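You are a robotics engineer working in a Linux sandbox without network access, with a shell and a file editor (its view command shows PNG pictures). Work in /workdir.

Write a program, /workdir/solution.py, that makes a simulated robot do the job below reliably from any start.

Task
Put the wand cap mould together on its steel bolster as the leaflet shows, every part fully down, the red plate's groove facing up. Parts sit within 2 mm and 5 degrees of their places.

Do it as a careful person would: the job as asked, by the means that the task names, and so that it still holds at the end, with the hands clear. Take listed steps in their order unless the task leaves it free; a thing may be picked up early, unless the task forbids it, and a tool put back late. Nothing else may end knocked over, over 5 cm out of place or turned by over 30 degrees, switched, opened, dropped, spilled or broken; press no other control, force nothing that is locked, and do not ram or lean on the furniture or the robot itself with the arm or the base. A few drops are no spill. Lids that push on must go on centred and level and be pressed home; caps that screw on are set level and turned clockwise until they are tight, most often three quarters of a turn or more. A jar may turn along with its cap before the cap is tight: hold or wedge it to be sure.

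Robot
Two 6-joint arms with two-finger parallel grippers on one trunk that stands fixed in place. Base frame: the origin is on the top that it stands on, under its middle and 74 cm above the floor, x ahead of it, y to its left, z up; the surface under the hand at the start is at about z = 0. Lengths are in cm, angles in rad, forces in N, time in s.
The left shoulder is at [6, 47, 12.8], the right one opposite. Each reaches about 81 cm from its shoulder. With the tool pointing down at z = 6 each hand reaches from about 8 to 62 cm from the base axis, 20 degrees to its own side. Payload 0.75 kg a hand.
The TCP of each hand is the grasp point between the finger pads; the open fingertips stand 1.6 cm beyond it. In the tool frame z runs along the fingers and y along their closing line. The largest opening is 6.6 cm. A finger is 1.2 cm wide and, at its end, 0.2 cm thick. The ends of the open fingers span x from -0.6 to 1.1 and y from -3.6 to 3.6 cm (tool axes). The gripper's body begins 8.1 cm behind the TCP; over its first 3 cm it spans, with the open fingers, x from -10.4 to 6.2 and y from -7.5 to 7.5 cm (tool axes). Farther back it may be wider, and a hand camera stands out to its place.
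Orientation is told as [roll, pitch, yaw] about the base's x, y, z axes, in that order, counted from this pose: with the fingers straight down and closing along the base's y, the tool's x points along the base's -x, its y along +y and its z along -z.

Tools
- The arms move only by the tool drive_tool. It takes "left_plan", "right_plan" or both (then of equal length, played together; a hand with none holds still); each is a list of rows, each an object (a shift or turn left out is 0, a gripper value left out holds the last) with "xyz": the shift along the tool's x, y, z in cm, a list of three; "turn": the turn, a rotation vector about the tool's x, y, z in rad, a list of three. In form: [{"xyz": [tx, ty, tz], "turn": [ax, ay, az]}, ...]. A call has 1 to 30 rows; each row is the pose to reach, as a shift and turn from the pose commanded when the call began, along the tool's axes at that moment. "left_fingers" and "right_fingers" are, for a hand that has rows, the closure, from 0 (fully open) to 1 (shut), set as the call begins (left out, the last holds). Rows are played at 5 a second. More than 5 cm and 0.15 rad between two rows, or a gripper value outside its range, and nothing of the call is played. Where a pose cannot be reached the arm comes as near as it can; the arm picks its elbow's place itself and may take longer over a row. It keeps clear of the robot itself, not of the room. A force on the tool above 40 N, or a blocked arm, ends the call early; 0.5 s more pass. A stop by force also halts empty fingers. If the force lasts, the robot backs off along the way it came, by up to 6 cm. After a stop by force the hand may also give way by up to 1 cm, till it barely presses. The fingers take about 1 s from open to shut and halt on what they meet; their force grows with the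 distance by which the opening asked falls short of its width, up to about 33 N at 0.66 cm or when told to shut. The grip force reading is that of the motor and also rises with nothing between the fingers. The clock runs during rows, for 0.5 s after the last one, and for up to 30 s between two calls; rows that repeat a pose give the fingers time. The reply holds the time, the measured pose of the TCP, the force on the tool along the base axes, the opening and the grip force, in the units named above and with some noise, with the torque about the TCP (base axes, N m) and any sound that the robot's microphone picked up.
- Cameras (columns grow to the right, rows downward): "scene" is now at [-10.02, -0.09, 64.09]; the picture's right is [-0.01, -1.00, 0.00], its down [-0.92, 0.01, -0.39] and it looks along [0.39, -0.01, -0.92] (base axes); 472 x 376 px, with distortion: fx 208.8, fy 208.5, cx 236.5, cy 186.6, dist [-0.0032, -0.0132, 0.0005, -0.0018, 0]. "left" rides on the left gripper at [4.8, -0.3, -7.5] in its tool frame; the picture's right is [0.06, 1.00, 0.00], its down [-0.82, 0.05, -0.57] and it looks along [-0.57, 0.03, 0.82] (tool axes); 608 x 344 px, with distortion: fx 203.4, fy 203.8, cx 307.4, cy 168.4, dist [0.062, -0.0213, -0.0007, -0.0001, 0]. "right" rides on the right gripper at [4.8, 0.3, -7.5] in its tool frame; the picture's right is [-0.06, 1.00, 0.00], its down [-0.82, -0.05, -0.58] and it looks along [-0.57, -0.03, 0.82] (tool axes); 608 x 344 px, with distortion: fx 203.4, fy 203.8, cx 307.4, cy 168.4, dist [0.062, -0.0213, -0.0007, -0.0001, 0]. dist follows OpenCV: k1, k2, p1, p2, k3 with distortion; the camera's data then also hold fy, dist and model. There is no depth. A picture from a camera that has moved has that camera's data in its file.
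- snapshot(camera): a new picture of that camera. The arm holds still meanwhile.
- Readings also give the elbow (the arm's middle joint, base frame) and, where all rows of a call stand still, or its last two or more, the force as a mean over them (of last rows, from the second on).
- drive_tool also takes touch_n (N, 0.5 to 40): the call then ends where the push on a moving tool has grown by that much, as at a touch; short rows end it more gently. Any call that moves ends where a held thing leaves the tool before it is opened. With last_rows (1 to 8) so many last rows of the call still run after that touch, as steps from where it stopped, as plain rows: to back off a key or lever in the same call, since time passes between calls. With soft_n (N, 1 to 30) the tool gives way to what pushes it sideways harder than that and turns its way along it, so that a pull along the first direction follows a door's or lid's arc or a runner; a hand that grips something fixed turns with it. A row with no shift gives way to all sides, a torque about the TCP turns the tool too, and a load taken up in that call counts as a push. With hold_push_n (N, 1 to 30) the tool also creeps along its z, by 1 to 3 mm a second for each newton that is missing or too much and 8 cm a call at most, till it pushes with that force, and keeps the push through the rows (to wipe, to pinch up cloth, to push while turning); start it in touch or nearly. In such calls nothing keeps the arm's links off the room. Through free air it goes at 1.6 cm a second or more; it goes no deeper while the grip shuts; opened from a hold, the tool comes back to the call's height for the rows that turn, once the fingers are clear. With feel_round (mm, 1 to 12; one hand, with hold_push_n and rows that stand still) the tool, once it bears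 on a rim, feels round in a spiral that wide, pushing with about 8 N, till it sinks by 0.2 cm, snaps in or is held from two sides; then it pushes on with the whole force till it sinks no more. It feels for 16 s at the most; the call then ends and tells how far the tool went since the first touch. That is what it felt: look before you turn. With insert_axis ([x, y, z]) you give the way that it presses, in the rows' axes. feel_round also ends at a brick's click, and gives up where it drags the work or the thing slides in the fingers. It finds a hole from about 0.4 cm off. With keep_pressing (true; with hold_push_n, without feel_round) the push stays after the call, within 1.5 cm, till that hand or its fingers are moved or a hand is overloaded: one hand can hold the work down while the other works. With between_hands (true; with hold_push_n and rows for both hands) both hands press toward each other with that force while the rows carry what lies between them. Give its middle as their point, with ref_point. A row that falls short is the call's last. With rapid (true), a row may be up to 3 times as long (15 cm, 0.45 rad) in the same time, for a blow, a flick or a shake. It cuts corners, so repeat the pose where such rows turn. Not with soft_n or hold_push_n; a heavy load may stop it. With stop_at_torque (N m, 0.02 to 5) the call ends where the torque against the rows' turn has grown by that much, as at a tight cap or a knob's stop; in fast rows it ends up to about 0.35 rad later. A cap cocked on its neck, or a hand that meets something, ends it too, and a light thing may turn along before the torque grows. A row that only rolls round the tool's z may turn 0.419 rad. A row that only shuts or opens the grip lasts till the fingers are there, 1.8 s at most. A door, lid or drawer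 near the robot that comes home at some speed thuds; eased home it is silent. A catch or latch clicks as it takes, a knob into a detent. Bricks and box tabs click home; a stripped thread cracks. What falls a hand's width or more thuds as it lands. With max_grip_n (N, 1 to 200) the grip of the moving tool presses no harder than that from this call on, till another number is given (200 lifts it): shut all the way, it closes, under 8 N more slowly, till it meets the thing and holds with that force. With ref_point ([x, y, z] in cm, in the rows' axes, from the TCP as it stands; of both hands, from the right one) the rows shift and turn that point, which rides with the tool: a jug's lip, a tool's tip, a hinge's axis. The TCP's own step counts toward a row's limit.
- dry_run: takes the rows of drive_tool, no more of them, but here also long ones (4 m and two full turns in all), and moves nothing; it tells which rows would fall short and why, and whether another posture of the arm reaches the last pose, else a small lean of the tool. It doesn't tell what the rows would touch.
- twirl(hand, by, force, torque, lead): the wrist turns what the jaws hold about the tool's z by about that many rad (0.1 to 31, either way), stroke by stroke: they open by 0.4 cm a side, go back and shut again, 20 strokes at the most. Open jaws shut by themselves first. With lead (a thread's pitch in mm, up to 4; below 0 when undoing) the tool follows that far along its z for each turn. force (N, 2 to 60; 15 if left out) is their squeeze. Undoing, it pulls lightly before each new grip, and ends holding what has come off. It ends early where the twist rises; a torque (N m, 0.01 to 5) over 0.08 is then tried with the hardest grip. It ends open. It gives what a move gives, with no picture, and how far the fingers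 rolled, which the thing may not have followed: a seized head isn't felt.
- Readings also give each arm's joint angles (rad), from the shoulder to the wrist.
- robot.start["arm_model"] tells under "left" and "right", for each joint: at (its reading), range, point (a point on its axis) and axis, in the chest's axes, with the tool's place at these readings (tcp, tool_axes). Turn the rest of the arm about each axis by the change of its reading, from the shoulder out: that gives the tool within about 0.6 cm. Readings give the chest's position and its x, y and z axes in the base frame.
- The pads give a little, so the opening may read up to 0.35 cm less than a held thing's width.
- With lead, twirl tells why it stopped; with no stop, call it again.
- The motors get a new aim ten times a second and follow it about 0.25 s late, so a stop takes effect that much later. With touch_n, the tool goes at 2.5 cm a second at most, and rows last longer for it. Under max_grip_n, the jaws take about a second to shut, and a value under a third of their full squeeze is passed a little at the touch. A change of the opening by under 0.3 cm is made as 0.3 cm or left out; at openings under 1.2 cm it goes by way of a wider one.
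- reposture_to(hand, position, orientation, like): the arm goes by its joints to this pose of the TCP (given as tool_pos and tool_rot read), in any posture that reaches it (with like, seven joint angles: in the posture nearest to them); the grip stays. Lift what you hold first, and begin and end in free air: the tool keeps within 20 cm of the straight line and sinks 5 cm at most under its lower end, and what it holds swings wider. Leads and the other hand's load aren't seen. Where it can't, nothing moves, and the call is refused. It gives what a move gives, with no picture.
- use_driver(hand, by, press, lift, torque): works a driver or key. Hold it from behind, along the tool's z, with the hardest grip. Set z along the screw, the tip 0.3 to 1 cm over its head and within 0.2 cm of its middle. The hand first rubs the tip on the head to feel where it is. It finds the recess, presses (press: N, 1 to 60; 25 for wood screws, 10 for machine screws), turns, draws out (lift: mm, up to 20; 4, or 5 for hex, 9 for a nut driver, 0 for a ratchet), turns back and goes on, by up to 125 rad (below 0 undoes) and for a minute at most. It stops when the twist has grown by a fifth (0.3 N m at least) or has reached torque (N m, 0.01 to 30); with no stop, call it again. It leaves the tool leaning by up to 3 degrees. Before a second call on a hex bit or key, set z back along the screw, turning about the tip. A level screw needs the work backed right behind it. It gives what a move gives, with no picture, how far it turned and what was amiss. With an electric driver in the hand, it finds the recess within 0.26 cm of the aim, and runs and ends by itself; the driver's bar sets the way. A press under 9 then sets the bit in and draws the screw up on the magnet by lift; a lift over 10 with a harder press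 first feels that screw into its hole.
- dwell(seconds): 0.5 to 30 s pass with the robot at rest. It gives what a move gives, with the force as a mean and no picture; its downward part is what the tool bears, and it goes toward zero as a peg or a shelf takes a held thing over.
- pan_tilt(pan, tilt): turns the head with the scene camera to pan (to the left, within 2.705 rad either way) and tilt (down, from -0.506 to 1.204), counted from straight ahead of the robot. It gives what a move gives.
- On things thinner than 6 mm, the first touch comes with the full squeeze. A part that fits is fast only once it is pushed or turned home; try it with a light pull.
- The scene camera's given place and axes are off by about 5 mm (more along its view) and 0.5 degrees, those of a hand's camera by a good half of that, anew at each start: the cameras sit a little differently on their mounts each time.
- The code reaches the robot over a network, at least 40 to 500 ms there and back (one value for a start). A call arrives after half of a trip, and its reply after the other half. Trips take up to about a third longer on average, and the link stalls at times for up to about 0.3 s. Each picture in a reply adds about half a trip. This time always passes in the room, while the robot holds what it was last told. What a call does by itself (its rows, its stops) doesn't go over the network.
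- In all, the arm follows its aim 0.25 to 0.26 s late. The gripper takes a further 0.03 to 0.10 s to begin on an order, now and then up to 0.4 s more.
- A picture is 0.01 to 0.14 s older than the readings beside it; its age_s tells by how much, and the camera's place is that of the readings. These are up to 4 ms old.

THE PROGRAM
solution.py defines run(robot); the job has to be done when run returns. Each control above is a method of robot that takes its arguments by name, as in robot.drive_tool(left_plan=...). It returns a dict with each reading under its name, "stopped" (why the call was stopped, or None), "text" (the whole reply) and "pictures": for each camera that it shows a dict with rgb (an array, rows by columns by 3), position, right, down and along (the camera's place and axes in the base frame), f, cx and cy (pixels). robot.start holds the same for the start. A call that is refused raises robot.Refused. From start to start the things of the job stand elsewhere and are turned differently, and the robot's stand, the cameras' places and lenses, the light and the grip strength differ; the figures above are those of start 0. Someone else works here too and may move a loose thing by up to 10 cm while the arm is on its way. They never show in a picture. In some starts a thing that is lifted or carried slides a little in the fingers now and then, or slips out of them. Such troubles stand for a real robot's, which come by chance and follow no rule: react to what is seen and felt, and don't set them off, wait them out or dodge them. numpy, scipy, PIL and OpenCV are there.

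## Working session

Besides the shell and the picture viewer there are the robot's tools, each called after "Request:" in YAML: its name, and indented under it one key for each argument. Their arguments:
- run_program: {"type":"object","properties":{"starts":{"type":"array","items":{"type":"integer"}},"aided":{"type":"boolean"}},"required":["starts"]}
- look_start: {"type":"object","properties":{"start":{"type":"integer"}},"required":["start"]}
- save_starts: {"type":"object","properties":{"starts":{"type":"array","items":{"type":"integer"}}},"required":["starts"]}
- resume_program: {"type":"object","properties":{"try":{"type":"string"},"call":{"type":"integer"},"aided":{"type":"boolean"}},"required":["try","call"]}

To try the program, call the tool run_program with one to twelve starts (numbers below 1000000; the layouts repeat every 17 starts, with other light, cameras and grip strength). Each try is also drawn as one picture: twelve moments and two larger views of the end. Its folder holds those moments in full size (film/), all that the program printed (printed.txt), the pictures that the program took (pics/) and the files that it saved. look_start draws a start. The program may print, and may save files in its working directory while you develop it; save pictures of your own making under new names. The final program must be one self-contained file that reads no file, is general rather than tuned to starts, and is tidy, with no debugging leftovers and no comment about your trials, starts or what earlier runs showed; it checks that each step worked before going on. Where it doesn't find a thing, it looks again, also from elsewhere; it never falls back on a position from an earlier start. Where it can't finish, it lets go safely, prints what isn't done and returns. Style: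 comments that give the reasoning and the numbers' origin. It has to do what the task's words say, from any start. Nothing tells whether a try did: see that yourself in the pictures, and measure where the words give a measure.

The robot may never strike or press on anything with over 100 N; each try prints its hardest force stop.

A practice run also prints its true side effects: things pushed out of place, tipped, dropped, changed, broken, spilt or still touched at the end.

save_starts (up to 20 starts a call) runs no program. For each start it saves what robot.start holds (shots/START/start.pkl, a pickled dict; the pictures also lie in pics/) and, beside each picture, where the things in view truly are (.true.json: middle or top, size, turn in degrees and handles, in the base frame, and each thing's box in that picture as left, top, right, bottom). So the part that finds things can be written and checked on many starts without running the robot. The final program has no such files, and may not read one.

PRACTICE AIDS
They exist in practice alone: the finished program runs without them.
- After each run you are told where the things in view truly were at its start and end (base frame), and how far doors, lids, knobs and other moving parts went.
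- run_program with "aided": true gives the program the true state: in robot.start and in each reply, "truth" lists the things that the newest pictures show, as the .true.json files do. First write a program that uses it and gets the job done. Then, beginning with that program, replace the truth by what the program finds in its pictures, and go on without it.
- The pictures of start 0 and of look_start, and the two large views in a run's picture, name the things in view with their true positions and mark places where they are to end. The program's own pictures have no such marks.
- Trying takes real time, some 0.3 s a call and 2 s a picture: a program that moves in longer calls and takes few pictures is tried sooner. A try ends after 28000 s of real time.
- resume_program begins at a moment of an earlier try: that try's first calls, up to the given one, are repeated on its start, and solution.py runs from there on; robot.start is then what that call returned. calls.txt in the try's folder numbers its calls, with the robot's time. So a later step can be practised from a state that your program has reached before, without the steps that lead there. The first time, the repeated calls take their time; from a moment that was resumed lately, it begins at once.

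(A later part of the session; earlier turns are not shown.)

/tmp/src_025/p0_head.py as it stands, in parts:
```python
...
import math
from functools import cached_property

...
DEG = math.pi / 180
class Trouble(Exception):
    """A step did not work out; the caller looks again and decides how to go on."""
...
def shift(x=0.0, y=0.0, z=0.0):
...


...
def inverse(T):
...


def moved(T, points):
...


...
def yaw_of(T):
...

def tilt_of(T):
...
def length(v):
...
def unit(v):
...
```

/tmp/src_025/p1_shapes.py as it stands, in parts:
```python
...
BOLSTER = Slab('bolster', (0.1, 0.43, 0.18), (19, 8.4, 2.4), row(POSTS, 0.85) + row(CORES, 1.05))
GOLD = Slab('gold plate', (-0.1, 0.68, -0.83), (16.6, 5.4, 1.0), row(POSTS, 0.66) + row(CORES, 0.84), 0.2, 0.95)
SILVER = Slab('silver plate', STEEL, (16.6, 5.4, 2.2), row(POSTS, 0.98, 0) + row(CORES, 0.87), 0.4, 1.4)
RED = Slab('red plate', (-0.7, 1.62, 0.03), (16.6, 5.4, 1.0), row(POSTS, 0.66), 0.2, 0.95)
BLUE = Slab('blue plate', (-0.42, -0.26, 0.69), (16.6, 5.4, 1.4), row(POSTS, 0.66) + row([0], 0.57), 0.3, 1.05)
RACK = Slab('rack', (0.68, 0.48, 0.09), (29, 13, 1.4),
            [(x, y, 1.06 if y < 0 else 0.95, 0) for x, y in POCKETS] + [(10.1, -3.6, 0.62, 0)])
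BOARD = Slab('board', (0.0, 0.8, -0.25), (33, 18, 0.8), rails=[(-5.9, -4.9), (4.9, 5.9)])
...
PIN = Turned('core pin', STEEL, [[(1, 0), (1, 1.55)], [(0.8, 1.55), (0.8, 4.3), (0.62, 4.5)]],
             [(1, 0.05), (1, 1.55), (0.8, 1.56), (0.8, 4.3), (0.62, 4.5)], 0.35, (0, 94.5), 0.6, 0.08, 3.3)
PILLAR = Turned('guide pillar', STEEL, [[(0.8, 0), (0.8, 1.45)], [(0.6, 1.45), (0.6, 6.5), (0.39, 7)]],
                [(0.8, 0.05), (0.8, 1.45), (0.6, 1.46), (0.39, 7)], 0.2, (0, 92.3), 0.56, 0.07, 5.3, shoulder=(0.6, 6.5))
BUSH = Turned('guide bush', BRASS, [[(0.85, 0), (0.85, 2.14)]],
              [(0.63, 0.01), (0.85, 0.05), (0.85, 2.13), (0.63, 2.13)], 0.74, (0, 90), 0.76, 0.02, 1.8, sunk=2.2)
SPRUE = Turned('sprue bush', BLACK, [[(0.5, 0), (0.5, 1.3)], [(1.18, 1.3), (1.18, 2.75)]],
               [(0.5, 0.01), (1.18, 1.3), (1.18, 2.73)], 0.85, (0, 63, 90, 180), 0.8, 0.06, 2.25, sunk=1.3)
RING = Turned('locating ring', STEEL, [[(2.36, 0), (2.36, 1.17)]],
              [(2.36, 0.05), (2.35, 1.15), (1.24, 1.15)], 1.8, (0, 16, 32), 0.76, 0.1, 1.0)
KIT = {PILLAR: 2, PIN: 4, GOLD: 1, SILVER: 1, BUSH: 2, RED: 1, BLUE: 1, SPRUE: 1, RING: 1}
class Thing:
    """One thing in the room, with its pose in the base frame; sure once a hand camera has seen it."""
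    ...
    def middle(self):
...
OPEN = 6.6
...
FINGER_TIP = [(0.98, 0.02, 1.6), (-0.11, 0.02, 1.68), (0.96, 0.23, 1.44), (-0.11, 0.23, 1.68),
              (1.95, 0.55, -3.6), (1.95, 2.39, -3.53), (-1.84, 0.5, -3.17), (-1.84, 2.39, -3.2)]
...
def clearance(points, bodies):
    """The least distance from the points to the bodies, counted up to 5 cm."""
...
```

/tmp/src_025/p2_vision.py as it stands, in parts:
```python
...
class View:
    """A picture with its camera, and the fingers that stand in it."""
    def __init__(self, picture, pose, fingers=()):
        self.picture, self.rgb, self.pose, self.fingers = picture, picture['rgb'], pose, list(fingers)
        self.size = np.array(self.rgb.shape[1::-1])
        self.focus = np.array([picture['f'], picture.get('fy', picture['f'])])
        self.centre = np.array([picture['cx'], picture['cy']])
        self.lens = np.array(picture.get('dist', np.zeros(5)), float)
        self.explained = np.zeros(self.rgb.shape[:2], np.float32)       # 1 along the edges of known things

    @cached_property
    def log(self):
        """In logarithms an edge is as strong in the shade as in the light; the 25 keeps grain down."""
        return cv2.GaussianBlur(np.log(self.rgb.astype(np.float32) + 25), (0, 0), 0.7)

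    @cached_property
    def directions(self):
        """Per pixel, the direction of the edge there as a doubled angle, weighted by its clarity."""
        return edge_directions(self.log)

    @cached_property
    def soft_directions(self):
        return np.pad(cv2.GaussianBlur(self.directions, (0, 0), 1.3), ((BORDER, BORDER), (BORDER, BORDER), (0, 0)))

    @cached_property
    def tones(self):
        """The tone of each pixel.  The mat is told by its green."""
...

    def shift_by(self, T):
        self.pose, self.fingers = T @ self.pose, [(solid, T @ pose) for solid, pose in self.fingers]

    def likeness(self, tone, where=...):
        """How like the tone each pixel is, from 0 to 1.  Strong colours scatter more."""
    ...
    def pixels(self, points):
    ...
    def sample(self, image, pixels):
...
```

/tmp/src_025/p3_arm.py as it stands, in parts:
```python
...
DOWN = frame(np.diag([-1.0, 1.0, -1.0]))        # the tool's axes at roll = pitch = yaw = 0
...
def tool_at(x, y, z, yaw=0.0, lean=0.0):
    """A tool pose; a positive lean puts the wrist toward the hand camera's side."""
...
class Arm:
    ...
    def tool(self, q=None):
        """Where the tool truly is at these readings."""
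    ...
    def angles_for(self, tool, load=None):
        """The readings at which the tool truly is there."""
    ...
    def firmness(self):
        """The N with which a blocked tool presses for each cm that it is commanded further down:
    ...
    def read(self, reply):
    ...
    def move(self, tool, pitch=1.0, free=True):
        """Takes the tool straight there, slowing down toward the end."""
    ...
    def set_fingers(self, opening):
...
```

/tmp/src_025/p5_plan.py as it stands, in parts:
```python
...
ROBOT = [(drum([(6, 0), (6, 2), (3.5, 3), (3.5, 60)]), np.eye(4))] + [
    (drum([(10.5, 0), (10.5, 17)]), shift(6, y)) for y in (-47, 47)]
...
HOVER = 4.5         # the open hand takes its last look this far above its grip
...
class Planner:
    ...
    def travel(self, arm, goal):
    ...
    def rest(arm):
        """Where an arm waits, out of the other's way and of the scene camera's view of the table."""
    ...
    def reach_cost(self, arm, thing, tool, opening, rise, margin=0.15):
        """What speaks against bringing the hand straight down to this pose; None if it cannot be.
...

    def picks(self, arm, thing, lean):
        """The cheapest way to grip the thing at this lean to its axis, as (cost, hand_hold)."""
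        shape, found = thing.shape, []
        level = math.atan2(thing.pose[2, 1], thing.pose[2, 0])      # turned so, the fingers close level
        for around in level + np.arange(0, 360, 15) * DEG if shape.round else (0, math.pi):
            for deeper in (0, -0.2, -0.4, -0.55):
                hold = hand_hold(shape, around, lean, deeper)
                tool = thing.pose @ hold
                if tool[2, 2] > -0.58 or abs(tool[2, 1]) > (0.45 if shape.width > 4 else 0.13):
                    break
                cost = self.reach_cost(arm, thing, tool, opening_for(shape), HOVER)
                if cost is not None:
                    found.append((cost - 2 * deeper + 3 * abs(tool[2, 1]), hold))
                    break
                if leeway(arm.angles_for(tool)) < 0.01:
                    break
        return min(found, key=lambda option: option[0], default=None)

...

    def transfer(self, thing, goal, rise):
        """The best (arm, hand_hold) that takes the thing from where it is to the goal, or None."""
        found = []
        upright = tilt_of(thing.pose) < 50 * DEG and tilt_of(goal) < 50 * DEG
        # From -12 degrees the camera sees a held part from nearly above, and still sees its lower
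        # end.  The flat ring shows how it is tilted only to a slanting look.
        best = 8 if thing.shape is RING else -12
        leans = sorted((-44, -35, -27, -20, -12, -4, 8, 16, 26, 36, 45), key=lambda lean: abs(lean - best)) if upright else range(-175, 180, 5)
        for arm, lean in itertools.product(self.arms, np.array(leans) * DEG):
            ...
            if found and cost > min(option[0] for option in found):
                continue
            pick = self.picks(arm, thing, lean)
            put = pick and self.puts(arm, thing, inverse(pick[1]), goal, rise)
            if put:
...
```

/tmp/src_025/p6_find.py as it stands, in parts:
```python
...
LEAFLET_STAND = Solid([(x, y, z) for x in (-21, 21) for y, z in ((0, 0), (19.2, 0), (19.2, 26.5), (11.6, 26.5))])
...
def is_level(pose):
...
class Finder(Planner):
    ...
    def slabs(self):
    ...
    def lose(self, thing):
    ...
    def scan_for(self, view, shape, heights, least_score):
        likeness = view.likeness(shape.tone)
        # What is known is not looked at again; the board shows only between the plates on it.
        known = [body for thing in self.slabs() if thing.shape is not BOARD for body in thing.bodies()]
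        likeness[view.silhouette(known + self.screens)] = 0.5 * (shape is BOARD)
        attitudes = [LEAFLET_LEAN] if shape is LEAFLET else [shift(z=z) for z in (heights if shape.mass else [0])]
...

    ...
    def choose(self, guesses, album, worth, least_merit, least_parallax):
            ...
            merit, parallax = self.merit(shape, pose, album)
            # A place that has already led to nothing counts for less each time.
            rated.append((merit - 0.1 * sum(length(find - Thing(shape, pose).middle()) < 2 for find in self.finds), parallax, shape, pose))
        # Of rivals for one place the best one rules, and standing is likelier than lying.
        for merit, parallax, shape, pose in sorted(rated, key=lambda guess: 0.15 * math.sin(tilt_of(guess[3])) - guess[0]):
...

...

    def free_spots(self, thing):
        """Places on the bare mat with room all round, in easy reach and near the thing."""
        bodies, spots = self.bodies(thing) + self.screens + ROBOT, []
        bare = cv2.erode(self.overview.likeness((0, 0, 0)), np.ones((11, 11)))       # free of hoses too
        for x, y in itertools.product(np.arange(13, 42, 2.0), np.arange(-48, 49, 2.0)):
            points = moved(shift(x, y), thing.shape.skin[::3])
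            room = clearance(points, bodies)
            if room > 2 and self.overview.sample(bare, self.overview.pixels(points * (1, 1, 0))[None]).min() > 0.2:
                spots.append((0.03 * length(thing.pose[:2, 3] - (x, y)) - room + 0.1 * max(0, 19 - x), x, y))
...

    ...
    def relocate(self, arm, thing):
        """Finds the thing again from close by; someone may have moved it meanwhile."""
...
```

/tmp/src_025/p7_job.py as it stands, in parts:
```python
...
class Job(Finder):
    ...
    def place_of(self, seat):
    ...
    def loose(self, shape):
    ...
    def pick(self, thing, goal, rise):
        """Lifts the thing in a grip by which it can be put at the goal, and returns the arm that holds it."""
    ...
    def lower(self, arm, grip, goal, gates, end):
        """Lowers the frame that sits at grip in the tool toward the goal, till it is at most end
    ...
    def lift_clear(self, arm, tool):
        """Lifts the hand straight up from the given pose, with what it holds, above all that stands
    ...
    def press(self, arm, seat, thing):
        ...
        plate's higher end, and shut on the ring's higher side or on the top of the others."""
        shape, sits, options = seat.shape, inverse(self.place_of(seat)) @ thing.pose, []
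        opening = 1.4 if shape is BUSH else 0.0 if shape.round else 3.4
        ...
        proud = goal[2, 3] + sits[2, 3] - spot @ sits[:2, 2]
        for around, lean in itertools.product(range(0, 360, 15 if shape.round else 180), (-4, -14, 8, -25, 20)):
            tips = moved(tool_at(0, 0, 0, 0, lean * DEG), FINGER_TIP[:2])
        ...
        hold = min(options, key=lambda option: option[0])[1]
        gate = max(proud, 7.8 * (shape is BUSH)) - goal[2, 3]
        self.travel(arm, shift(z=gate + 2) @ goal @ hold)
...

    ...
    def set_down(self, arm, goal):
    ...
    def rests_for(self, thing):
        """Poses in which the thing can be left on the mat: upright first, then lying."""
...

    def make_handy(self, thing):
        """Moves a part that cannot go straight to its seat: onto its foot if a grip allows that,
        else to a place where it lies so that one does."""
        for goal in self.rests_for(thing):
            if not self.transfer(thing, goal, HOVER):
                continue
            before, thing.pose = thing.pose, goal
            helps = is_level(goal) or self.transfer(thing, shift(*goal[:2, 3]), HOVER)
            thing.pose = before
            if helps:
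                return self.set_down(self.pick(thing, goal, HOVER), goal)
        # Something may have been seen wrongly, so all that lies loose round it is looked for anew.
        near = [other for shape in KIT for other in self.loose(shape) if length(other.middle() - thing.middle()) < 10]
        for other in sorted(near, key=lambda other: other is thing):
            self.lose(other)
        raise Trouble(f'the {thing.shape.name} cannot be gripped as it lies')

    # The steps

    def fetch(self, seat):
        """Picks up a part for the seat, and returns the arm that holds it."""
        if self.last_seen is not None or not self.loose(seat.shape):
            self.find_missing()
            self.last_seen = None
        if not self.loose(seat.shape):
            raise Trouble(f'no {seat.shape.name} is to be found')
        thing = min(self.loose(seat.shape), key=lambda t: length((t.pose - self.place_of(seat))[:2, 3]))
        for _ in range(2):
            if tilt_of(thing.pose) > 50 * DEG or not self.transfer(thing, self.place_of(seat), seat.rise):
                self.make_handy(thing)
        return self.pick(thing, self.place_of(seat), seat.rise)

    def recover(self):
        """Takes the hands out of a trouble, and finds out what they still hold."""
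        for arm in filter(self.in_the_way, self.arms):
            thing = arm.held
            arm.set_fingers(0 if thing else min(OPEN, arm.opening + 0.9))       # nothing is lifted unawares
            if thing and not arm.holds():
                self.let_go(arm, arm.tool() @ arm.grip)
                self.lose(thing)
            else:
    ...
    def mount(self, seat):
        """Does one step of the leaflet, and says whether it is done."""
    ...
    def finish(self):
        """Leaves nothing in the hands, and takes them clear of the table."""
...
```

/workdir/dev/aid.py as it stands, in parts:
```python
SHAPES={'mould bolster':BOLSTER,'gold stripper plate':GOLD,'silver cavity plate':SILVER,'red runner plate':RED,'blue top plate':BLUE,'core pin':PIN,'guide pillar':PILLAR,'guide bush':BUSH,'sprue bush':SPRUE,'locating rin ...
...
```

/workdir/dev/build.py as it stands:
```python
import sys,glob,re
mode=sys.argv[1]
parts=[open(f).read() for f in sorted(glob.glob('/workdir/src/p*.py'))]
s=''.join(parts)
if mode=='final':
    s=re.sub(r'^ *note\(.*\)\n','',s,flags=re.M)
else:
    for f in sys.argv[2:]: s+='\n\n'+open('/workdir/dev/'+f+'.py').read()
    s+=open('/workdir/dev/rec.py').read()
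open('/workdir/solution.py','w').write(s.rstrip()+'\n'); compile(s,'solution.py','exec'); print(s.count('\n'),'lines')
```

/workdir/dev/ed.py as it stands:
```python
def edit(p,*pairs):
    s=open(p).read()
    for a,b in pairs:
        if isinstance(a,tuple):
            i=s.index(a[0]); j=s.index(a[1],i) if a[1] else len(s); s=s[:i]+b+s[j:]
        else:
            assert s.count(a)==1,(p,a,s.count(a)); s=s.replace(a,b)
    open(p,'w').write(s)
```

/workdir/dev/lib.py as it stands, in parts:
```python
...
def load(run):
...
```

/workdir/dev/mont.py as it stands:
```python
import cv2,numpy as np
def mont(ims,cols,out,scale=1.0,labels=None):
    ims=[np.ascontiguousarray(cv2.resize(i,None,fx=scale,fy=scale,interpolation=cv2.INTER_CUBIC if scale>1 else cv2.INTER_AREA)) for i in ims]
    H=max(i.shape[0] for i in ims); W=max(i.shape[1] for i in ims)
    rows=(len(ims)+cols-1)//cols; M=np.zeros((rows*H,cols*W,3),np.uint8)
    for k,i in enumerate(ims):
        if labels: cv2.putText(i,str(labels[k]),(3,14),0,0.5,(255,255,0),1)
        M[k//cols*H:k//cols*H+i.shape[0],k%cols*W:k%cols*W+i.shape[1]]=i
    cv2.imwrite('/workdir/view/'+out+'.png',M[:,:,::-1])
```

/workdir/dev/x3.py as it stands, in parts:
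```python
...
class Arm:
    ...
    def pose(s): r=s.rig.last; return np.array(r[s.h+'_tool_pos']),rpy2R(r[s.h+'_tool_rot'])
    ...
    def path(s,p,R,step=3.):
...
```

View /workdir/view/a.png

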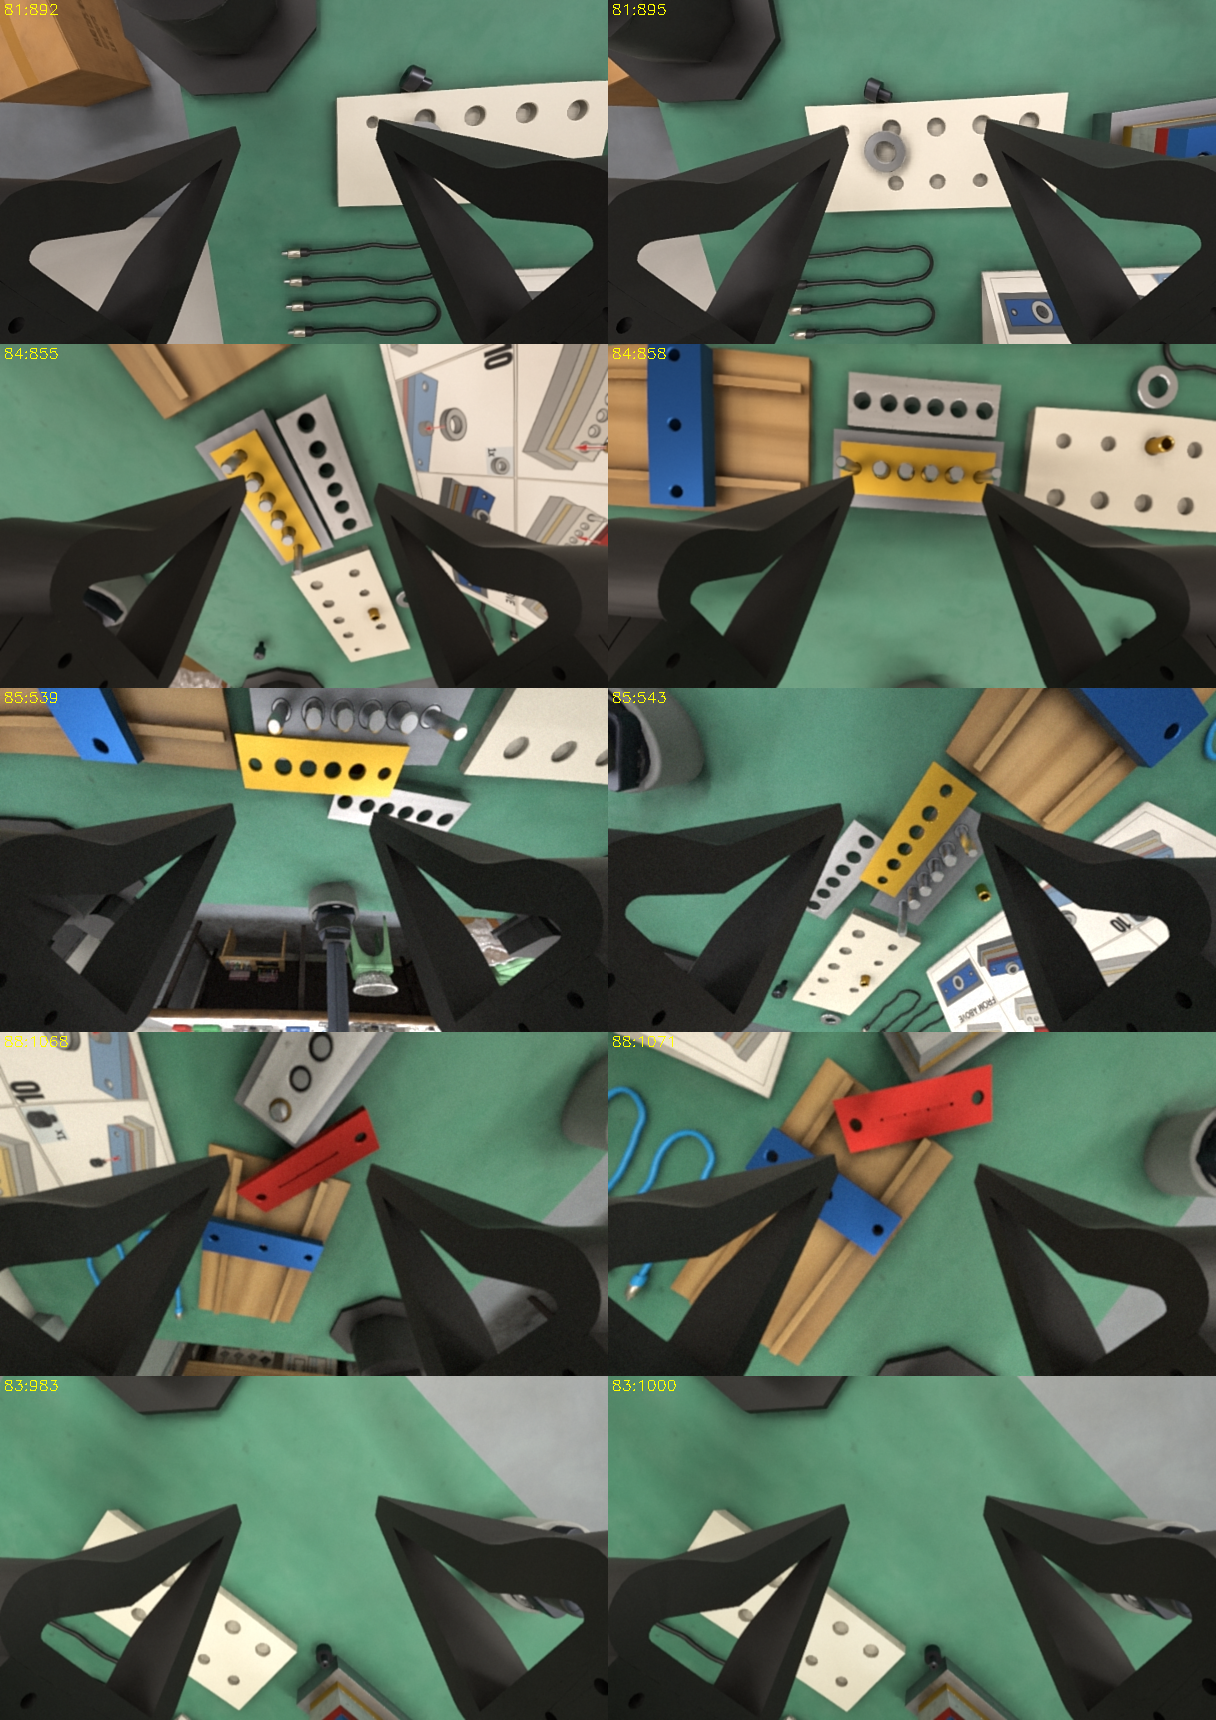

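```bash
cd /workdir; export OMP_NUM_THREADS=1; cat > dev/an81.py <<'EOF'
# natural slips: where the hand was, and where the part came to rest
exec(open('/workdir/dev/lib.py').read())
exec(open('/workdir/dev/aid.py').read().split('def aided_survey')[0])
for run in sorted(r for r in os.listdir('/workdir/runs') if '012'<=r<'026' and os.path.exists(f'/workdir/runs/{r}/log.pkl')):
    txt=open(f'/workdir/runs/{run}/printed.txt').read()
    if 'left the tool' not in txt and 'slipped' not in txt: print(run,'-'); continue
    log,notes=load(run)
    for n in notes:
        if n[1]=='trouble' and ('left the tool' in n[2] or 'slipped' in n[2]):
            pl=[m for m in notes if m[1]=='plan' and m[0]<n[0]][-1]; name=pl[2]; side=pl[3]
            sh=[m for m in notes if m[1]=='shut' and m[0]<n[0]][-1]
            r=next(log[i][2] for i in range(n[0],0,-1) if side+'_tool_pos' in log[i][2])
            end=next((m[0] for m in notes if m[0]>n[0] and m[1] in('lowered','failed')),len(log)-1)
            before={tuple(t['centre']) for i in range(max(0,n[0]-200),n[0]-6) for t in log[i][2].get('truth') or ()}
            T=[t for i in range(n[0]+1,end) for t in log[i][2].get('truth') or () if t['name'] in SHAPES and SHAPES[t['name']].name==name and tuple(t['centre']) not in before]
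            print(run,n[0],name,'dt %.1f'%(r['time_s']-log[sh[0]][2]['time_s']),'picked',pl[4][:3,3].round(0),'hand',np.round(r[side+'_tool_pos']),(T[0]['centre'],T[0]['tilt']) if T else None,'calls',end-n[0],flush=True)
    del log,notes
EOF
timeout 560 python dev/an81.py > /tmp/an81.txt; grep -c . /tmp/an81.txt; grep -v -- ' -$' /tmp/an81.txt; grep -c -- ' -$' /tmp/an81.txt
```

```text
88
017_start34 660 sprue bush dt 3.0 picked [ 19. -36.   0.] hand [ 20. -35.   6.] ([15.9, -32.6, 1.4], 180) calls 128
017_start39 792 core pin dt 2.5 picked [ 41. -25.  -0.] hand [ 42. -25.   7.] ([41.7, -25.1, 2.3], 0) calls 66
018_start34 613 blue plate dt 5.5 picked [35. 27.  2.] hand [36. 27. 12.] ([34.8, 27.6, 2.3], 0) calls 41
018_start34 735 locating ring dt 6.4 picked [ 37. -45.  -0.] hand [ 43. -39.  11.] ([40.6, -43.8, 0.6], 0) calls 107
018_start35 453 silver plate dt 2.7 picked [34. 19.  2.] hand [35. 19.  8.] ([34.1, 19.1, 2.7], 0) calls 50
019_start37 720 red plate dt 2.9 picked [35. 44.  2.] hand [35. 45.  7.] ([34.2, 44.6, 2.1], 0) calls 42
020_start40 726 locating ring dt 2.5 picked [ 46. -32.   0.] hand [ 46. -31.   6.] ([45.9, -31.2, 1.0], 11) calls 51
021_start53 498 guide bush dt 2.8 picked [ 37. -24.   1.] hand [ 37. -25.   7.] ([36.9, -25.2, 1.9], 31) calls 438
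021_start56 723 locating ring dt 2.7 picked [ 42. -16.   0.] hand [ 43. -16.   6.] ([42.9, -16.5, 0.6], 0) calls 52
021_start57 622 blue plate dt 7.3 picked [35. 27.  2.] hand [39. 22. 13.] ([37.2, 24.0, 2.3], 0) calls 42
021_start58 347 core pin dt 7.5 picked [ 15. -25.  -0.] hand [ 23. -13.  12.] ([24.5, -18.1, 0.9], 95) calls 559
022_start53 162 guide pillar dt 2.8 picked [ 37. -19.   1.] hand [ 37. -20.  10.] ([36.6, -19.8, 7.5], 0) calls 56
022_start62 580 guide bush dt 5.5 picked [ 14. -11.   0.] hand [ 15. -11.   9.] ([16.1, -13.5, 0.9], 90) calls 94
022_start65 128 guide pillar dt 3.3 picked [ 37. -15.   1.] hand [ 36. -13.  10.] ([36.9, -14.3, 4.1], 1) calls 60
022_start65 710 blue plate dt 5.6 picked [33. 27.  2.] hand [34. 27. 12.] ([33.6, 27.8, 2.3], 0) calls 44
023_start68 150 guide pillar dt 3.2 picked [ 37. -20.   1.] hand [ 37. -19.  10.] ([36.8, -19.6, 4.1], 0) calls 57
023_start74 951 locating ring dt 69.3 picked [ 46. -32.   0.] hand [32.  3. 10.] ([31.8, 2.5, 10.3], 27) calls 1294
023_start75 367 core pin dt 5.4 picked [ 14. -25.   0.] hand [ 16. -26.  11.] ([18.0, -25.4, 0.9], 95) calls 1159
024_start74 746 sprue bush dt 8.6 picked [ 22. -22.  -0.] hand [ 24. -12.  11.] ([19.1, -16.6, 1.2], 90) calls 149
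024_start74 783 sprue bush dt 4.8 picked [ 21. -17.   1.] hand [ 19. -16.   8.] ([14.1, -13.3, 1.4], 180) calls 112
024_start78 636 red plate dt 11.6 picked [35. 44.  2.] hand [35. 14. 13.] ([40.5, 16.7, 3.6], 22) calls 244
025_start81 878 sprue bush dt 5.8 picked [ 13. -20.  -0.] hand [ 14. -19.   9.] ([16.2, -26.2, 1.2], 90) calls 825
66
```

```bash
cd /workdir; export OMP_NUM_THREADS=1; cat > dev/state.py <<'EOF'
# python dev/state.py SRC RUN CALL : replays the log through the program as it was, and pickles its state before call CALL+1
import glob,pickle,sys
src,run_,N=sys.argv[1],sys.argv[2],int(sys.argv[3])
for _f in sorted(glob.glob(src+'/p*.py')): exec(compile(open(_f).read(),_f,'exec'))
def note(*a): pass
if len(sys.argv)<5: exec(open('/workdir/dev/exp_drop.py').read())
log=pickle.load(open(f'/workdir/runs/{run_}/log.pkl','rb'))[0]
class Stop(BaseException): pass
class Replay:
    class Refused(Exception): pass
    def __init__(s): s.start=log[0][2]; s.i=0
    def __getattr__(s,k):
        def g(**a):
            if s.i==N: raise Stop
            s.i+=1; assert log[s.i][0]==k,(s.i,k,log[s.i][0])
            if 'refused' in log[s.i][2]: raise s.Refused(log[s.i][2]['refused'])
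            return log[s.i][2]
        return g
r=Replay(); job=Job(r)
try: job.run()
except Stop: pass
class P(pickle.Pickler):
    def persistent_id(s,o):
        if o is r: return ('robot',)
        if isinstance(o,(Slab,Turned)): return ('shape',o.name)
        if o is LEAFLET_STAND: return ('stand',)
job.overview=View(job.overview.picture,job.overview.pose)
P(open(f'/workdir/dev/state_{run_}_{N}.pkl','wb')).dump(job)
print(run_,N,r.i,log[N][0],log[N][2]['time_s'],[(t.shape.name,t.pose[:3,3].round(1)) for t in job.things],[a.held for a in job.arms])
EOF
cat > dev/exp_resume.py <<'EOF'
import pickle as _pickle
def load_state(path, robot):
    shapes = {s.name: s for s in (BOLSTER, GOLD, SILVER, RED, BLUE, RACK, BOARD, PIN, PILLAR, BUSH, SPRUE, RING)}
    class U(_pickle.Unpickler):
        def persistent_load(s, k):
            return robot if k[0] == 'robot' else LEAFLET_STAND if k[0] == 'stand' else shapes[k[1]]
        def find_class(s, m, n):
            return globals()[n] if m == '__main__' else super().find_class(m, n)
    return U(open(path, 'rb')).load()
def run(robot):
    job = load_state(open('/workdir/dev/state_now.txt').read().strip(), robot)
    for arm in job.arms:
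        arm.read(robot.start)
    job.recover()
    seat = next(s for s in job.seats if not s.thing)
    print('RESULT', seat.shape.name, job.mount(seat))
    job.finish()
EOF
sed -n '876,880p' runs/025_start81/calls.txt | cut -c1-150; head -3 runs/025_start81/calls.txt | cut -c1-150
(python dev/state.py /tmp/src_025 025_start81 878; python dev/state.py /tmp/src_025 025_start85 467;  python dev/state.py /tmp/src_025 025_start88 1053) > /tmp/st1.txt 2>&1 &
(python dev/state.py /tmp/src_025 025_start84 831; python dev/state.py /tmp/src_025 025_start83 968; python dev/state.py /tmp/src_025 025_start88 548 ) > /tmp/st2.txt 2>&1; wait; cut -c1-300 /tmp/st1.txt /tmp/st2.txt
```

```text
876 1668.2 s drive_tool
877 1668.8 s dry_run
878 1671.2 s drive_tool
879 1672.6 s drive_tool
880 1674.0 s drive_tool
1 1.0 s reposture_to
2 2.0 s reposture_to
3 2.3 s dry_run
Still running in the background as job /tmp/bash_jobs.1000/a6a7c67a61e6 (pid 9699).
```

```bash
cd /workdir; cat > /tmp/e1.py <<'EOF'
exec(open('/workdir/dev/ed.py').read())
edit('src/p0_head.py', ("from functools import cached_property", "from functools import cache, cached_property, partial"))
edit('src/p5_plan.py',
 ("""    def transfer(self, thing, goal, rise):
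        \"\"\"The best (arm, hand_hold) that takes the thing from where it is to the goal, or None.\"\"\"
        found = []
""", """    def touches(self, arm, thing, goals, opening, pitch):
        \"\"\"The cheapest way to have the fingertips on the origin of each goal in turn, as (cost, the
        tool's pose in the goals' frames).  The hand's turn is tried every pitch degrees.\"\"\"
        found = []
        for around, lean in itertools.product(range(0, 360, pitch), (-4, -14, 8, -25, 20)):
            tips = moved(tool_at(0, 0, 0, 0, lean * DEG), FINGER_TIP[:2])
            corner = np.average(FINGER_TIP[:2], axis=0, weights=np.exp(-tips[:, 2] / 0.1)) * (1, 0, 1)
            hold = tool_at(0, 0, 0, around * DEG, lean * DEG) @ shift(*-corner)
            costs = (self.reach_cost(arm, thing, shift(z=0.4) @ goal @ hold, opening + 0.6, 4.0) for goal in goals)
            costs = list(itertools.takewhile(lambda cost: cost is not None, costs))
            if len(costs) == len(goals):
                found.append((max(costs) + abs(lean) / 30 + 0.3 * np.abs(arm.angles_for(goals[0] @ hold) - arm.q).max(), hold))
        return min(found, key=lambda option: option[0], default=None)

    def transfer(self, thing, goal, rise, picks=None):
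        \"\"\"The best (arm, hand_hold) that takes the thing from where it is to the goal, or None.\"\"\"
        found, picks = [], picks or partial(self.picks, thing)
"""),
 ("pick = self.picks(arm, thing, lean)", "pick = picks(arm, lean)"),
 ("def picks(self, arm, thing, lean):", "def picks(self, thing, arm, lean):"))
edit('src/p6_find.py',
 ("""        # What is known is not looked at again; the board shows only between the plates on it.
        known = [body for thing in self.slabs() if thing.shape is not BOARD for body in thing.bodies()]
""", """        # What is known and of like colour is not looked at again; the board shows only between its plates.
        known = [body for thing in self.slabs() for body in thing.bodies()
                 if shape is BOARD or math.dist(thing.shape.tone[1:], shape.tone[1:]) < 0.3]
"""),
 ("""            # A place that has already led to nothing counts for less each time.
            rated.append((merit - 0.1 * sum(length(find - Thing(shape, pose).middle()) < 2 for find in self.finds), parallax, shape, pose))
""", """            letdowns = sum(length(find - Thing(shape, pose).middle()) < 2 for find in self.finds)
            rated.append((merit - 0.1 * min(letdowns, 3), parallax, shape, pose))
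"""),
 ("""    def free_spots(self, thing):
        \"\"\"Places on the bare mat with room all round, in easy reach and near the thing.\"\"\"
        bodies, spots = self.bodies(thing) + self.screens + ROBOT, []
        bare = cv2.erode(self.overview.likeness((0, 0, 0)), np.ones((11, 11)))       # free of hoses too
""", """    def free_spots(self, thing):
        \"\"\"Places on the bare mat with room all round, in easy reach and near the thing.\"\"\"
        bodies, spots = self.bodies(thing) + self.screens + ROBOT, []
"""),
 ("self.overview.sample(bare, self.overview.pixels(points * (1, 1, 0))[None]).min() > 0.2:", "self.overview.shows_mat(points).all():"))
edit('src/p2_vision.py',
 ("""    def shift_by(self, T):""", """    @cached_property
    def bare(self):
        return cv2.erode(self.likeness((0, 0, 0)), np.ones((11, 11)))

    def shows_mat(self, points):
        \"\"\"Under which points the mat is bare, of hoses too.\"\"\"
        return self.sample(self.bare, self.pixels(points * (1, 1, 0))[None])[0] > 0.2

    def shift_by(self, T):"""))
edit('src/p7_job.py',
 ("shape, sits, options = seat.shape, inverse(self.place_of(seat)) @ thing.pose, []", "shape, sits = seat.shape, inverse(self.place_of(seat)) @ thing.pose"),
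 (("        for around, lean in itertools.product(range(0, 360, 15 if shape.round else 180)", "        gate = max(proud"),
  """        touch = self.touches(arm, thing, [goal], opening, 15 if shape.round else 180)
        if touch is None:
            raise Trouble(f'the hand cannot get at the {shape.name} to press it')
        hold = touch[1]
"""),
 (("    def make_handy(self, thing):", "    # The steps"), '''    def make_handy(self, thing):
        """Moves a part that cannot go straight to its seat: onto its foot if a grip allows that,
        else to a place where it lies so that one does, else just away from its neighbours."""
        picks, before = cache(partial(self.picks, thing)), thing.pose
        for goal in self.rests_for(thing):
            if self.transfer(thing, goal, HOVER, picks):
                thing.pose = goal
                helps = is_level(goal) or self.transfer(thing, shift(*goal[:2, 3]), HOVER)
                thing.pose = before
                if helps:
                    return self.set_down(self.pick(thing, goal, HOVER), goal)
        if self.shove(thing):
            raise Trouble(f'the {thing.shape.name} had no room for the fingers, and was pushed into the open')
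        # Something may have been seen wrongly, so all that lies loose round it is looked for anew.
        near = [other for shape in KIT for other in self.loose(shape) if length(other.middle() - thing.middle()) < 10]
        for other in sorted(near, key=lambda other: other is thing):
            self.lose(other)
        raise Trouble(f'the {thing.shape.name} cannot be gripped as it lies')

    def ways_out(self, thing):
        """Shifts that take the thing into the open without rubbing on others, the best first."""
        bodies, skin, options = self.bodies(thing) + self.screens + ROBOT, moved(thing.pose, thing.shape.skin), []
        for angle, distance in itertools.product(np.arange(16) * math.pi / 8, (3, 5, 8, 12)):
            way = distance * np.array([math.cos(angle), math.sin(angle), 0])
            rub = min(0, clearance(skin, bodies)) - min(clearance(skin + point, bodies) for point in np.linspace(0, way, distance + 1))
            room = sum(min(3, clearance(skin + way + (0, 0, rise), bodies)) for rise in (0, 2.5))
            if rub < 0.9:       # a leaning part rides over low things
                options.append((5 * max(0, rub - 0.1) + 0.12 * distance - room - self.overview.shows_mat(skin + way).mean(), way))
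        return [way for cost, way in sorted(options, key=lambda option: option[0])]

    def shove(self, thing):
        """Moves a part along the table with the shut fingertips, and says whether there was a way.
        A small part is pushed from behind; a wide one is dragged by pressing on its top."""
        def spot_for(way, share):
            if wide:
                return moved(thing.pose, (0, 0, thing.shape.height))
            skin = moved(thing.pose, thing.shape.skin) - thing.middle()
            height = share * skin[:, 2].max()
            return thing.middle() + (0, 0, height) - unit(way) * (0.5 - (skin[skin[:, 2] > height] @ unit(way)).min())

        wide = thing.shape.width > 4
        for way, share, arm in itertools.product(self.ways_out(thing), (-0.2, 0.5), sorted(
                self.arms, key=lambda arm: length((arm.shoulder - thing.pose)[:2, 3]))):
            spots = spot_for(way, share) + np.linspace(0, way, round(length(way) / 2) + 1)
            touch = self.touches(arm, thing, [shift(*spot - (0, 0, 0.3)) for spot in spots], 0.0, 45)
            if touch:
                break
        else:
            return False
        hold = touch[1]
        note('shove', thing.shape.name, arm.side, spots[0], way, share, hold)
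        self.travel(arm, shift(*spots[0] + (0, 0, HOVER)) @ hold)
        self.relocate(arm, thing)
        goal = shift(*spot_for(way, share))
        arm.set_fingers(0)
        self.lower(arm, inverse(hold), goal, [0.0 if wide else 1.0], -1.0 if wide else 0.1)
        start = arm.tool()
        arm.move(shift(*way) @ shift(z=-wide * 8 / arm.firmness()) @ start, 0.5, free=False)
        note('shoved', (arm.tool() - start)[:3, 3])
        thing.pose = shift(*way) @ thing.pose
        self.lift_clear(arm, arm.tool())
        self.lose(thing)
        return True

'''))
EOF
python /tmp/e1.py; cut -c1-300 /tmp/st1.txt /tmp/st2.txt
```

```text
silver plate: DROPPED ON PURPOSE
guide bush: DROPPED ON PURPOSE
red plate: DROPPED ON PURPOSE
blue plate: DROPPED ON PURPOSE
sprue bush: the right arm was stopped: stopped in row 6 (right hand): the held thing left the tool; the commanded pose is now the measured one
025_start81 878 878 drive_tool 1671.2 [('rack', array([ 23.7, -20.5,   0. ])), ('bolster', array([22.9,  7.6,  0. ])), ('gold plate', array([22.9,  7.6,  2.4])), ('board', array([25.1, 36.6,  0. ])), ('guide pillar', array([23.5,  1.1,  0.8])), ('guide pillar', array([22.3, 14.6,  0.8])), ('sprue bu
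gold plate: DROPPED ON PURPOSE
025_start85 467 467 drive_tool 784.8 [('rack', array([ 33.4, -25.4,   0. ])), ('bolster', array([32.1,  2.6,  0. ])), ('red plate', array([34.7, 44.2,  1.6])), ('gold plate', array([34.7, 35.7,  1.6])), ('blue plate', array([34.7, 27.2,  1.6])), ('silver plate', array([22.4, -4.9,  0. ])), ('board',
core pin: DROPPED ON PURPOSE
core pin: the core pin is not where it was
core pin: no grip takes the core pin where it has to go
core pin: DROPPED ON PURPOSE
core pin: the core pin does not lie as it seemed to
gold plate: DROPPED ON PURPOSE
silver plate: DROPPED ON PURPOSE
025_start84 831 831 drive_tool 1748.9 [('rack', array([ 34.1, -26. ,   0. ])), ('bolster', array([32.6,  1.6,  0. ])), ('red plate', array([36.3, 43.6,  1.6])), ('blue plate', array([36. , 26.7,  1.6])), ('silver plate', array([42.8,  0.8, -0.1])), ('board', array([36.5, 30.8,  0. ])), ('sprue bush'
guide pillar: DROPPED ON PURPOSE
guide bush: the guide bush is not where it was
blue plate: DROPPED ON PURPOSE
sprue bush: DROPPED ON PURPOSE
025_start83 968 968 drive_tool 1671.1 [('rack', array([ 34.2, -25. ,   0. ])), ('bolster', array([29.2,  3.8,  0. ])), ('red plate', array([29.2,  3.8,  5.6])), ('gold plate', array([29.3,  3.8,  2.4])), ('silver plate', array([29.4,  3.9,  3.4])), ('board', array([34.4, 32.2,  0. ])), ('guide pilla
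silver plate: DROPPED ON PURPOSE
guide bush: DROPPED ON PURPOSE
025_start88 548 548 drive_tool 1037.9 [('rack', array([ 34.1, -25.4,   0. ])), ('bolster', array([31.6,  2.3,  0. ])), ('red plate', array([35.1, 44.3,  1.5])), ('gold plate', array([31.6,  2.4,  2.4])), ('blue plate', array([34. , 27.4,  1.6])), ('board', array([34.1, 31.5,  0. ])), ('sprue bush', 
```

```bash
cd /workdir; export OMP_NUM_THREADS=1; sleep 30; ls -la dev/state_*; cat > dev/an82.py <<'EOF'
# plans make_handy offline for the logged cases
exec(open('/workdir/dev/lib.py').read())
exec(open('/workdir/dev/exp_resume.py').read().split('def run')[0])
class Stop(BaseException): pass
def note(*a):
    if a[0] in('shove','plan'): print(a[:-1], 'yaw %.0f lean %.0f'%(yaw_of(a[-1]@DOWN)/DEG,tilt_of(a[-1]@DOWN)/DEG)); raise Stop
for run,N,name,call in (('025_start81',878,'sprue bush',895),('025_start83',968,'sprue bush',1100),('025_start84',831,'silver plate',864),('025_start85',467,'gold plate',550),('025_start88',1053,'red plate',1077),('025_start88',548,'guide bush',600)):
    log,notes=load(run); j=load_state(f'/workdir/dev/state_{run}_{N}.pkl',None)
    c=[n[0] for n in notes if n[1]=='trouble' and 'as it lies' in n[2] and n[0]>N][0]
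    if 'plate' in name: P=[n[4] for n in notes if n[1]=='fit' and n[2]=='examine' and n[0]<=c][-1]
    else:
        G=[n for n in notes if n[1]=='guess' and n[2]==name and n[0]<=c]; P=[n for n in G if n[0]==G[-1][0]][0][3]
    for a in j.arms:
        if a.held: th=a.held; a.held=None; a.grip=None; a.load=0
        a.q=a.angles_for(j.rest(a)); a.opening=OPEN
    th.pose=P; t=time.process_time(); print(run,name,th.middle(),tilt_of(P)/DEG)
    try: j.make_handy(th)
    except Stop: pass
    except Trouble as e: print(e)
    print('cpu',time.process_time()-t,flush=True)
EOF
python dev/an82.py
```

```text
-rw-r--r-- 1 agent agent 2534865 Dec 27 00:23 dev/state_025_start81_878.pkl
-rw-r--r-- 1 agent agent 2534473 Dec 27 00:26 dev/state_025_start83_968.pkl
-rw-r--r-- 1 agent agent 2556242 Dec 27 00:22 dev/state_025_start84_831.pkl
-rw-r--r-- 1 agent agent 2539138 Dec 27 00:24 dev/state_025_start85_467.pkl
-rw-r--r-- 1 agent agent 2538386 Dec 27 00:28 dev/state_025_start88_548.pkl
025_start81 sprue bush [ 16.13  -26.408   1.162] 90.02978014604271
('shove', 'sprue bush', 'right', array([ 17.43 , -26.408,   1.752]), array([-3.,  0.,  0.]), 0.5) yaw 0 lean 4
cpu 2.070760956
025_start83 sprue bush [25.572 -7.346  1.352] 179.93634716338676
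('shove', 'sprue bush', 'right', array([27.248, -7.346,  1.077]), array([-5.,  0.,  0.]), -0.2) yaw 90 lean 8
cpu 9.498565971
025_start84 silver plate [40.148  1.218  0.98 ] 0.3781202779071994
('shove', 'silver plate', 'left', array([40.141,  1.216,  2.08 ]), array([ 2.772, -1.148,  0.   ]), -0.2) yaw -45 lean 20
cpu 1.898086446999999
025_start85 gold plate [27.491  5.393  2.867] 2.401393217264781
('shove', 'gold plate', 'left', array([27.47 ,  5.392,  3.367]), array([-12.,   0.,   0.]), -0.2) yaw 0 lean 4
cpu 4.124220264999998
025_start88 red plate [30.809 14.379  2.238] 21.23835077825328
('shove', 'red plate', 'left', array([30.683, 14.509,  2.704]), array([-8.485, -8.485,  0.   ]), -0.2) yaw 0 lean 4
cpu 5.762450446000003
025_start88 guide bush [ 42.265 -17.47    1.055] 0.028509253278955513
('plan', 'guide bush', 'right', array([[  1.   ,   0.   ,  -0.   ,  42.265],
       [ -0.   ,   1.   ,   0.   , -17.471],
       [  0.   ,  -0.   ,   1.   ,  -0.015],
       [  0.   ,   0.   ,   0.   ,   1.   ]])) yaw 178 lean 12
cpu 3.553779342000002
```

```bash
cd /workdir; ls dev/state_*88*; python dev/build.py dev exp_resume; echo /workdir/dev/state_025_start81_878.pkl > dev/state_now.txt
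```

```text
dev/state_025_start88_1053.pkl
dev/state_025_start88_548.pkl
2208 lines
```

Request:
resume_program:
  try: "025_start81"
  call: 878
  aided: true

```text
start 81: the program ran to its end; ended at 1995 s after 180 calls; force stops 0; side effects: none; picture: runs/027_start81/film.png
truly, at the start (base frame, cm): mould bolster middle [23.0, 7.9, 1.2], turned -85.0 degrees; gold stripper plate middle [25.3, 41.2, 2.1], turned -3.0 degrees; silver cavity plate middle [24.5, 24.2, 2.7], turned -3.0 degrees; red runner plate middle [25.7, 49.7, 2.1], turned -3.0 degrees; blue top plate middle [24.9, 32.7, 2.3], turned -3.0 degrees; core pin middle [31.3, 8.5, 2.3], turned 49.0 degrees; core pin middle [10.8, 16.2, 2.3], turned -87.0 degrees; core pin middle [6.8, -28.1, 2.3], turned -82.0 degrees; core pin middle [1.6, -19.9, 2.3], turned 9.0 degrees; guide pillar middle [26.8, -9.5, 4.1], turned -90.0 degrees; guide bush middle [26.8, -19.9, 1.7], turned -90.0 degrees; guide pillar middle [26.8, -14.7, 4.1], turned -90.0 degrees; guide bush middle [18.5, -38.7, 1.1], turned 133.0 degrees; sprue bush middle [13.0, -20.0, 1.4], turned 37.0 degrees; locating ring middle [22.7, -25.9, 2.0], turned 113.0 degrees; mould leaflet middle [48.2, 7.3, 13.3], turned -85.0 degrees
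truly, at the end (base frame, cm): mould bolster middle [23.0, 7.9, 1.2], turned -85.0 degrees; gold stripper plate middle [23.0, 7.9, 2.9], turned 95.0 degrees; silver cavity plate middle [23.1, 7.9, 4.5], turned 96.0 degrees; red runner plate middle [23.1, 7.9, 6.1], turned -84.0 degrees; blue top plate middle [23.1, 8.0, 7.3], turned -84.0 degrees; core pin middle [22.6, 11.8, 3.1], turned 36.0 degrees; guide pillar middle [22.4, 14.7, 4.3], turned 125.0 degrees; guide pillar middle [23.7, 1.2, 4.3], turned -173.0 degrees; sprue bush middle [23.1, 8.0, 8.1], turned 107.0 degrees; locating ring middle [22.7, -25.9, 2.0], turned 113.0 degrees; blue hose plug middle [37.1, 55.2, 0.7], turned 180.0 degrees; blue hose plug middle [41.5, 55.2, 0.7], turned -180.0 degrees; black hose plug middle [37.1, -40.7, 0.7], turned 0.0 degrees; plate board middle [25.0, 37.0, 0.8], turned -93.0 degrees; blue air hose middle [39.3, 44.0, 0.4]; blue hose plug middle [45.6, 55.2, 0.7], turned 180.0 degrees
sprue bush: the sprue bush had no room for the fingers, and was pushed into the open
RESULT sprue bush True
real 249 s, cpu 30 s
```

```bash
cd /workdir; export OMP_NUM_THREADS=1; python dev/show.py 027_start81 0 60 -cal | cut -c1-160 | grep -v guess | head -40; cat > dev/state_now.txt <<'EOF'
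1671.2 /workdir/dev/state_025_start81_878.pkl
784.8 /workdir/dev/state_025_start85_467.pkl
1748.9 /workdir/dev/state_025_start84_831.pkl
1671.1 /workdir/dev/state_025_start83_968.pkl
1037.9 /workdir/dev/state_025_start88_548.pkl
EOF
grep '^1053 ' runs/025_start88/calls.txt | awk '{print $2, "/workdir/dev/state_025_start88_1053.pkl"}' >> dev/state_now.txt; cat dev/state_now.txt
python - <<'EOF'
exec(open('/workdir/dev/ed.py').read())
edit('/workdir/dev/exp_resume.py',("load_state(open('/workdir/dev/state_now.txt').read().strip(), robot)","load_state(min((l.split() for l in open('/workdir/dev/state_now.txt')), key=lambda l: abs(float(l[0]) - robot.start['time_s']))[1], robot)"))
EOF
python dev/build.py dev exp_resume
```

```text
11 scene
21 shove sprue bush right [ 17.32 -26.43   1.8 ] [-3.  0.  0.] 0.50 @[0.2  0.   1.66]t176
24 fit pre sprue bush @[ 16.67 -25.29   1.2 ]t90 0.70 [ 0.01  0.14  0.07  3.12 -0.01  0.  ] 0.75
25 lower [-0.02  0.01  4.37] 0
26 lower [-0.05 -0.1   3.48] 0.01
27 lower [-0.09 -0.06  2.6 ] 0.02
28 lower [ 0.07 -0.01  2.02] 0.12
29 lower [-0.02  0.01  1.6 ] -0.01
30 lower [-0.01  0.07  1.46] 0.06
31 lower [-0.13 -0.03  1.18] -0.09
32 lower [0.03 0.16 1.14] 0.00
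33 lower [ 0.04 -0.04  1.01] -0.09
34 lower [-0.03  0.03  0.86] 0.04
35 lower [-0.03  0.03  0.57] -0.06
36 lower [0.05 0.08 0.15] -0.04
37 lower [0.07 0.1  0.01] 0.05
38 shoved [-2.91  0.19  0.02]
40 trouble the sprue bush had no room for the fingers, and was pushed into the open
47 scene
56 plan sprue bush right @[ 15.36 -25.17   1.19]t90 @[-1.36 -0.    1.58]t80
59 fit pre sprue bush @[ 15.22 -25.26   1.23]t90 0.72 [-0.05 -0.11  0.13 -2.92  0.08 -0.  ] 0.87
0 start {'stopped': 'stopped in row 6 (right hand): the held thing left the tool; the commanded pose is now the measured one'}
1671.2 /workdir/dev/state_025_start81_878.pkl
784.8 /workdir/dev/state_025_start85_467.pkl
1748.9 /workdir/dev/state_025_start84_831.pkl
1671.1 /workdir/dev/state_025_start83_968.pkl
1037.9 /workdir/dev/state_025_start88_548.pkl
2074.3 /workdir/dev/state_025_start88_1053.pkl
2208 lines
```

Request:
resume_program:
  try: "025_start84"
  call: 831
  aided: true

```text
start 84: the program ran to its end; ended at 2159 s after 166 calls; force stops 0; side effects: none; picture: runs/028_start84/film.png
truly, at the start (base frame, cm): mould bolster middle [31.8, 2.3, 1.2], turned -90.0 degrees; gold stripper plate middle [34.8, 36.0, 2.1], turned 0.0 degrees; silver cavity plate middle [42.0, 1.8, 1.1], turned -85.0 degrees; red runner plate middle [34.8, 44.5, 2.1], turned 0.0 degrees; blue top plate middle [34.8, 27.5, 2.3], turned 0.0 degrees; core pin middle [27.4, -45.7, 0.9], turned 179.0 degrees; core pin middle [23.8, 11.0, 2.3], turned 60.0 degrees; core pin middle [22.9, -22.0, 2.3], turned 148.0 degrees; core pin middle [16.6, -21.0, 2.3], turned -15.0 degrees; guide pillar middle [36.8, -14.5, 4.1], turned -90.0 degrees; guide bush middle [36.8, -24.9, 1.7], turned -90.0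 degrees; guide pillar middle [36.8, -19.7, 4.1], turned -90.0 degrees; guide bush middle [44.1, -41.0, 1.1], turned 23.0 degrees; sprue bush middle [11.9, -26.7, 1.4], turned -100.0 degrees; locating ring middle [43.6, -24.8, 0.6], turned -93.0 degrees; core rack middle [33.8, -25.3, 0.7], turned -90.0 degrees
truly, at the end (base frame, cm): mould bolster middle [31.8, 2.3, 1.2], turned -90.0 degrees; gold stripper plate middle [31.8, 2.3, 2.9], turned 90.0 degrees; silver cavity plate middle [31.9, 2.3, 4.5], turned -90.0 degrees; red runner plate middle [34.8, 44.5, 2.1], turned 0.0 degrees; blue top plate middle [34.8, 27.5, 2.3], turned 0.0 degrees; core pin middle [31.8, -1.6, 3.1], turned -20.0 degrees; core pin middle [31.8, 6.2, 3.1], turned -1.0 degrees; core pin middle [31.8, 3.6, 3.1], turned -4.0 degrees; core pin middle [31.8, 1.0, 3.1], turned -136.0 degrees; guide pillar middle [31.8, 9.1, 4.3], turned 72.0 degrees; guide bush middle [36.8, -24.9, 1.7], turned -90.0 degrees; guide pillar middle [31.8, -4.5, 4.3], turned 0.0 degrees; guide bush middle [44.1, -41.0, 1.1], turned 23.0 degrees; sprue bush middle [11.9, -26.7, 1.4], turned -100.0 degrees; locating ring middle [43.6, -24.8, 0.6], turned -93.0 degrees; black hose plug middle [47.1, -45.7, 0.7], turned 0.0 degrees
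silver plate: the silver plate had no room for the fingers, and was pushed into the open
silver plate: the silver plate had no room for the fingers, and was pushed into the open
RESULT silver plate True
real 370 s, cpu 81 s
```

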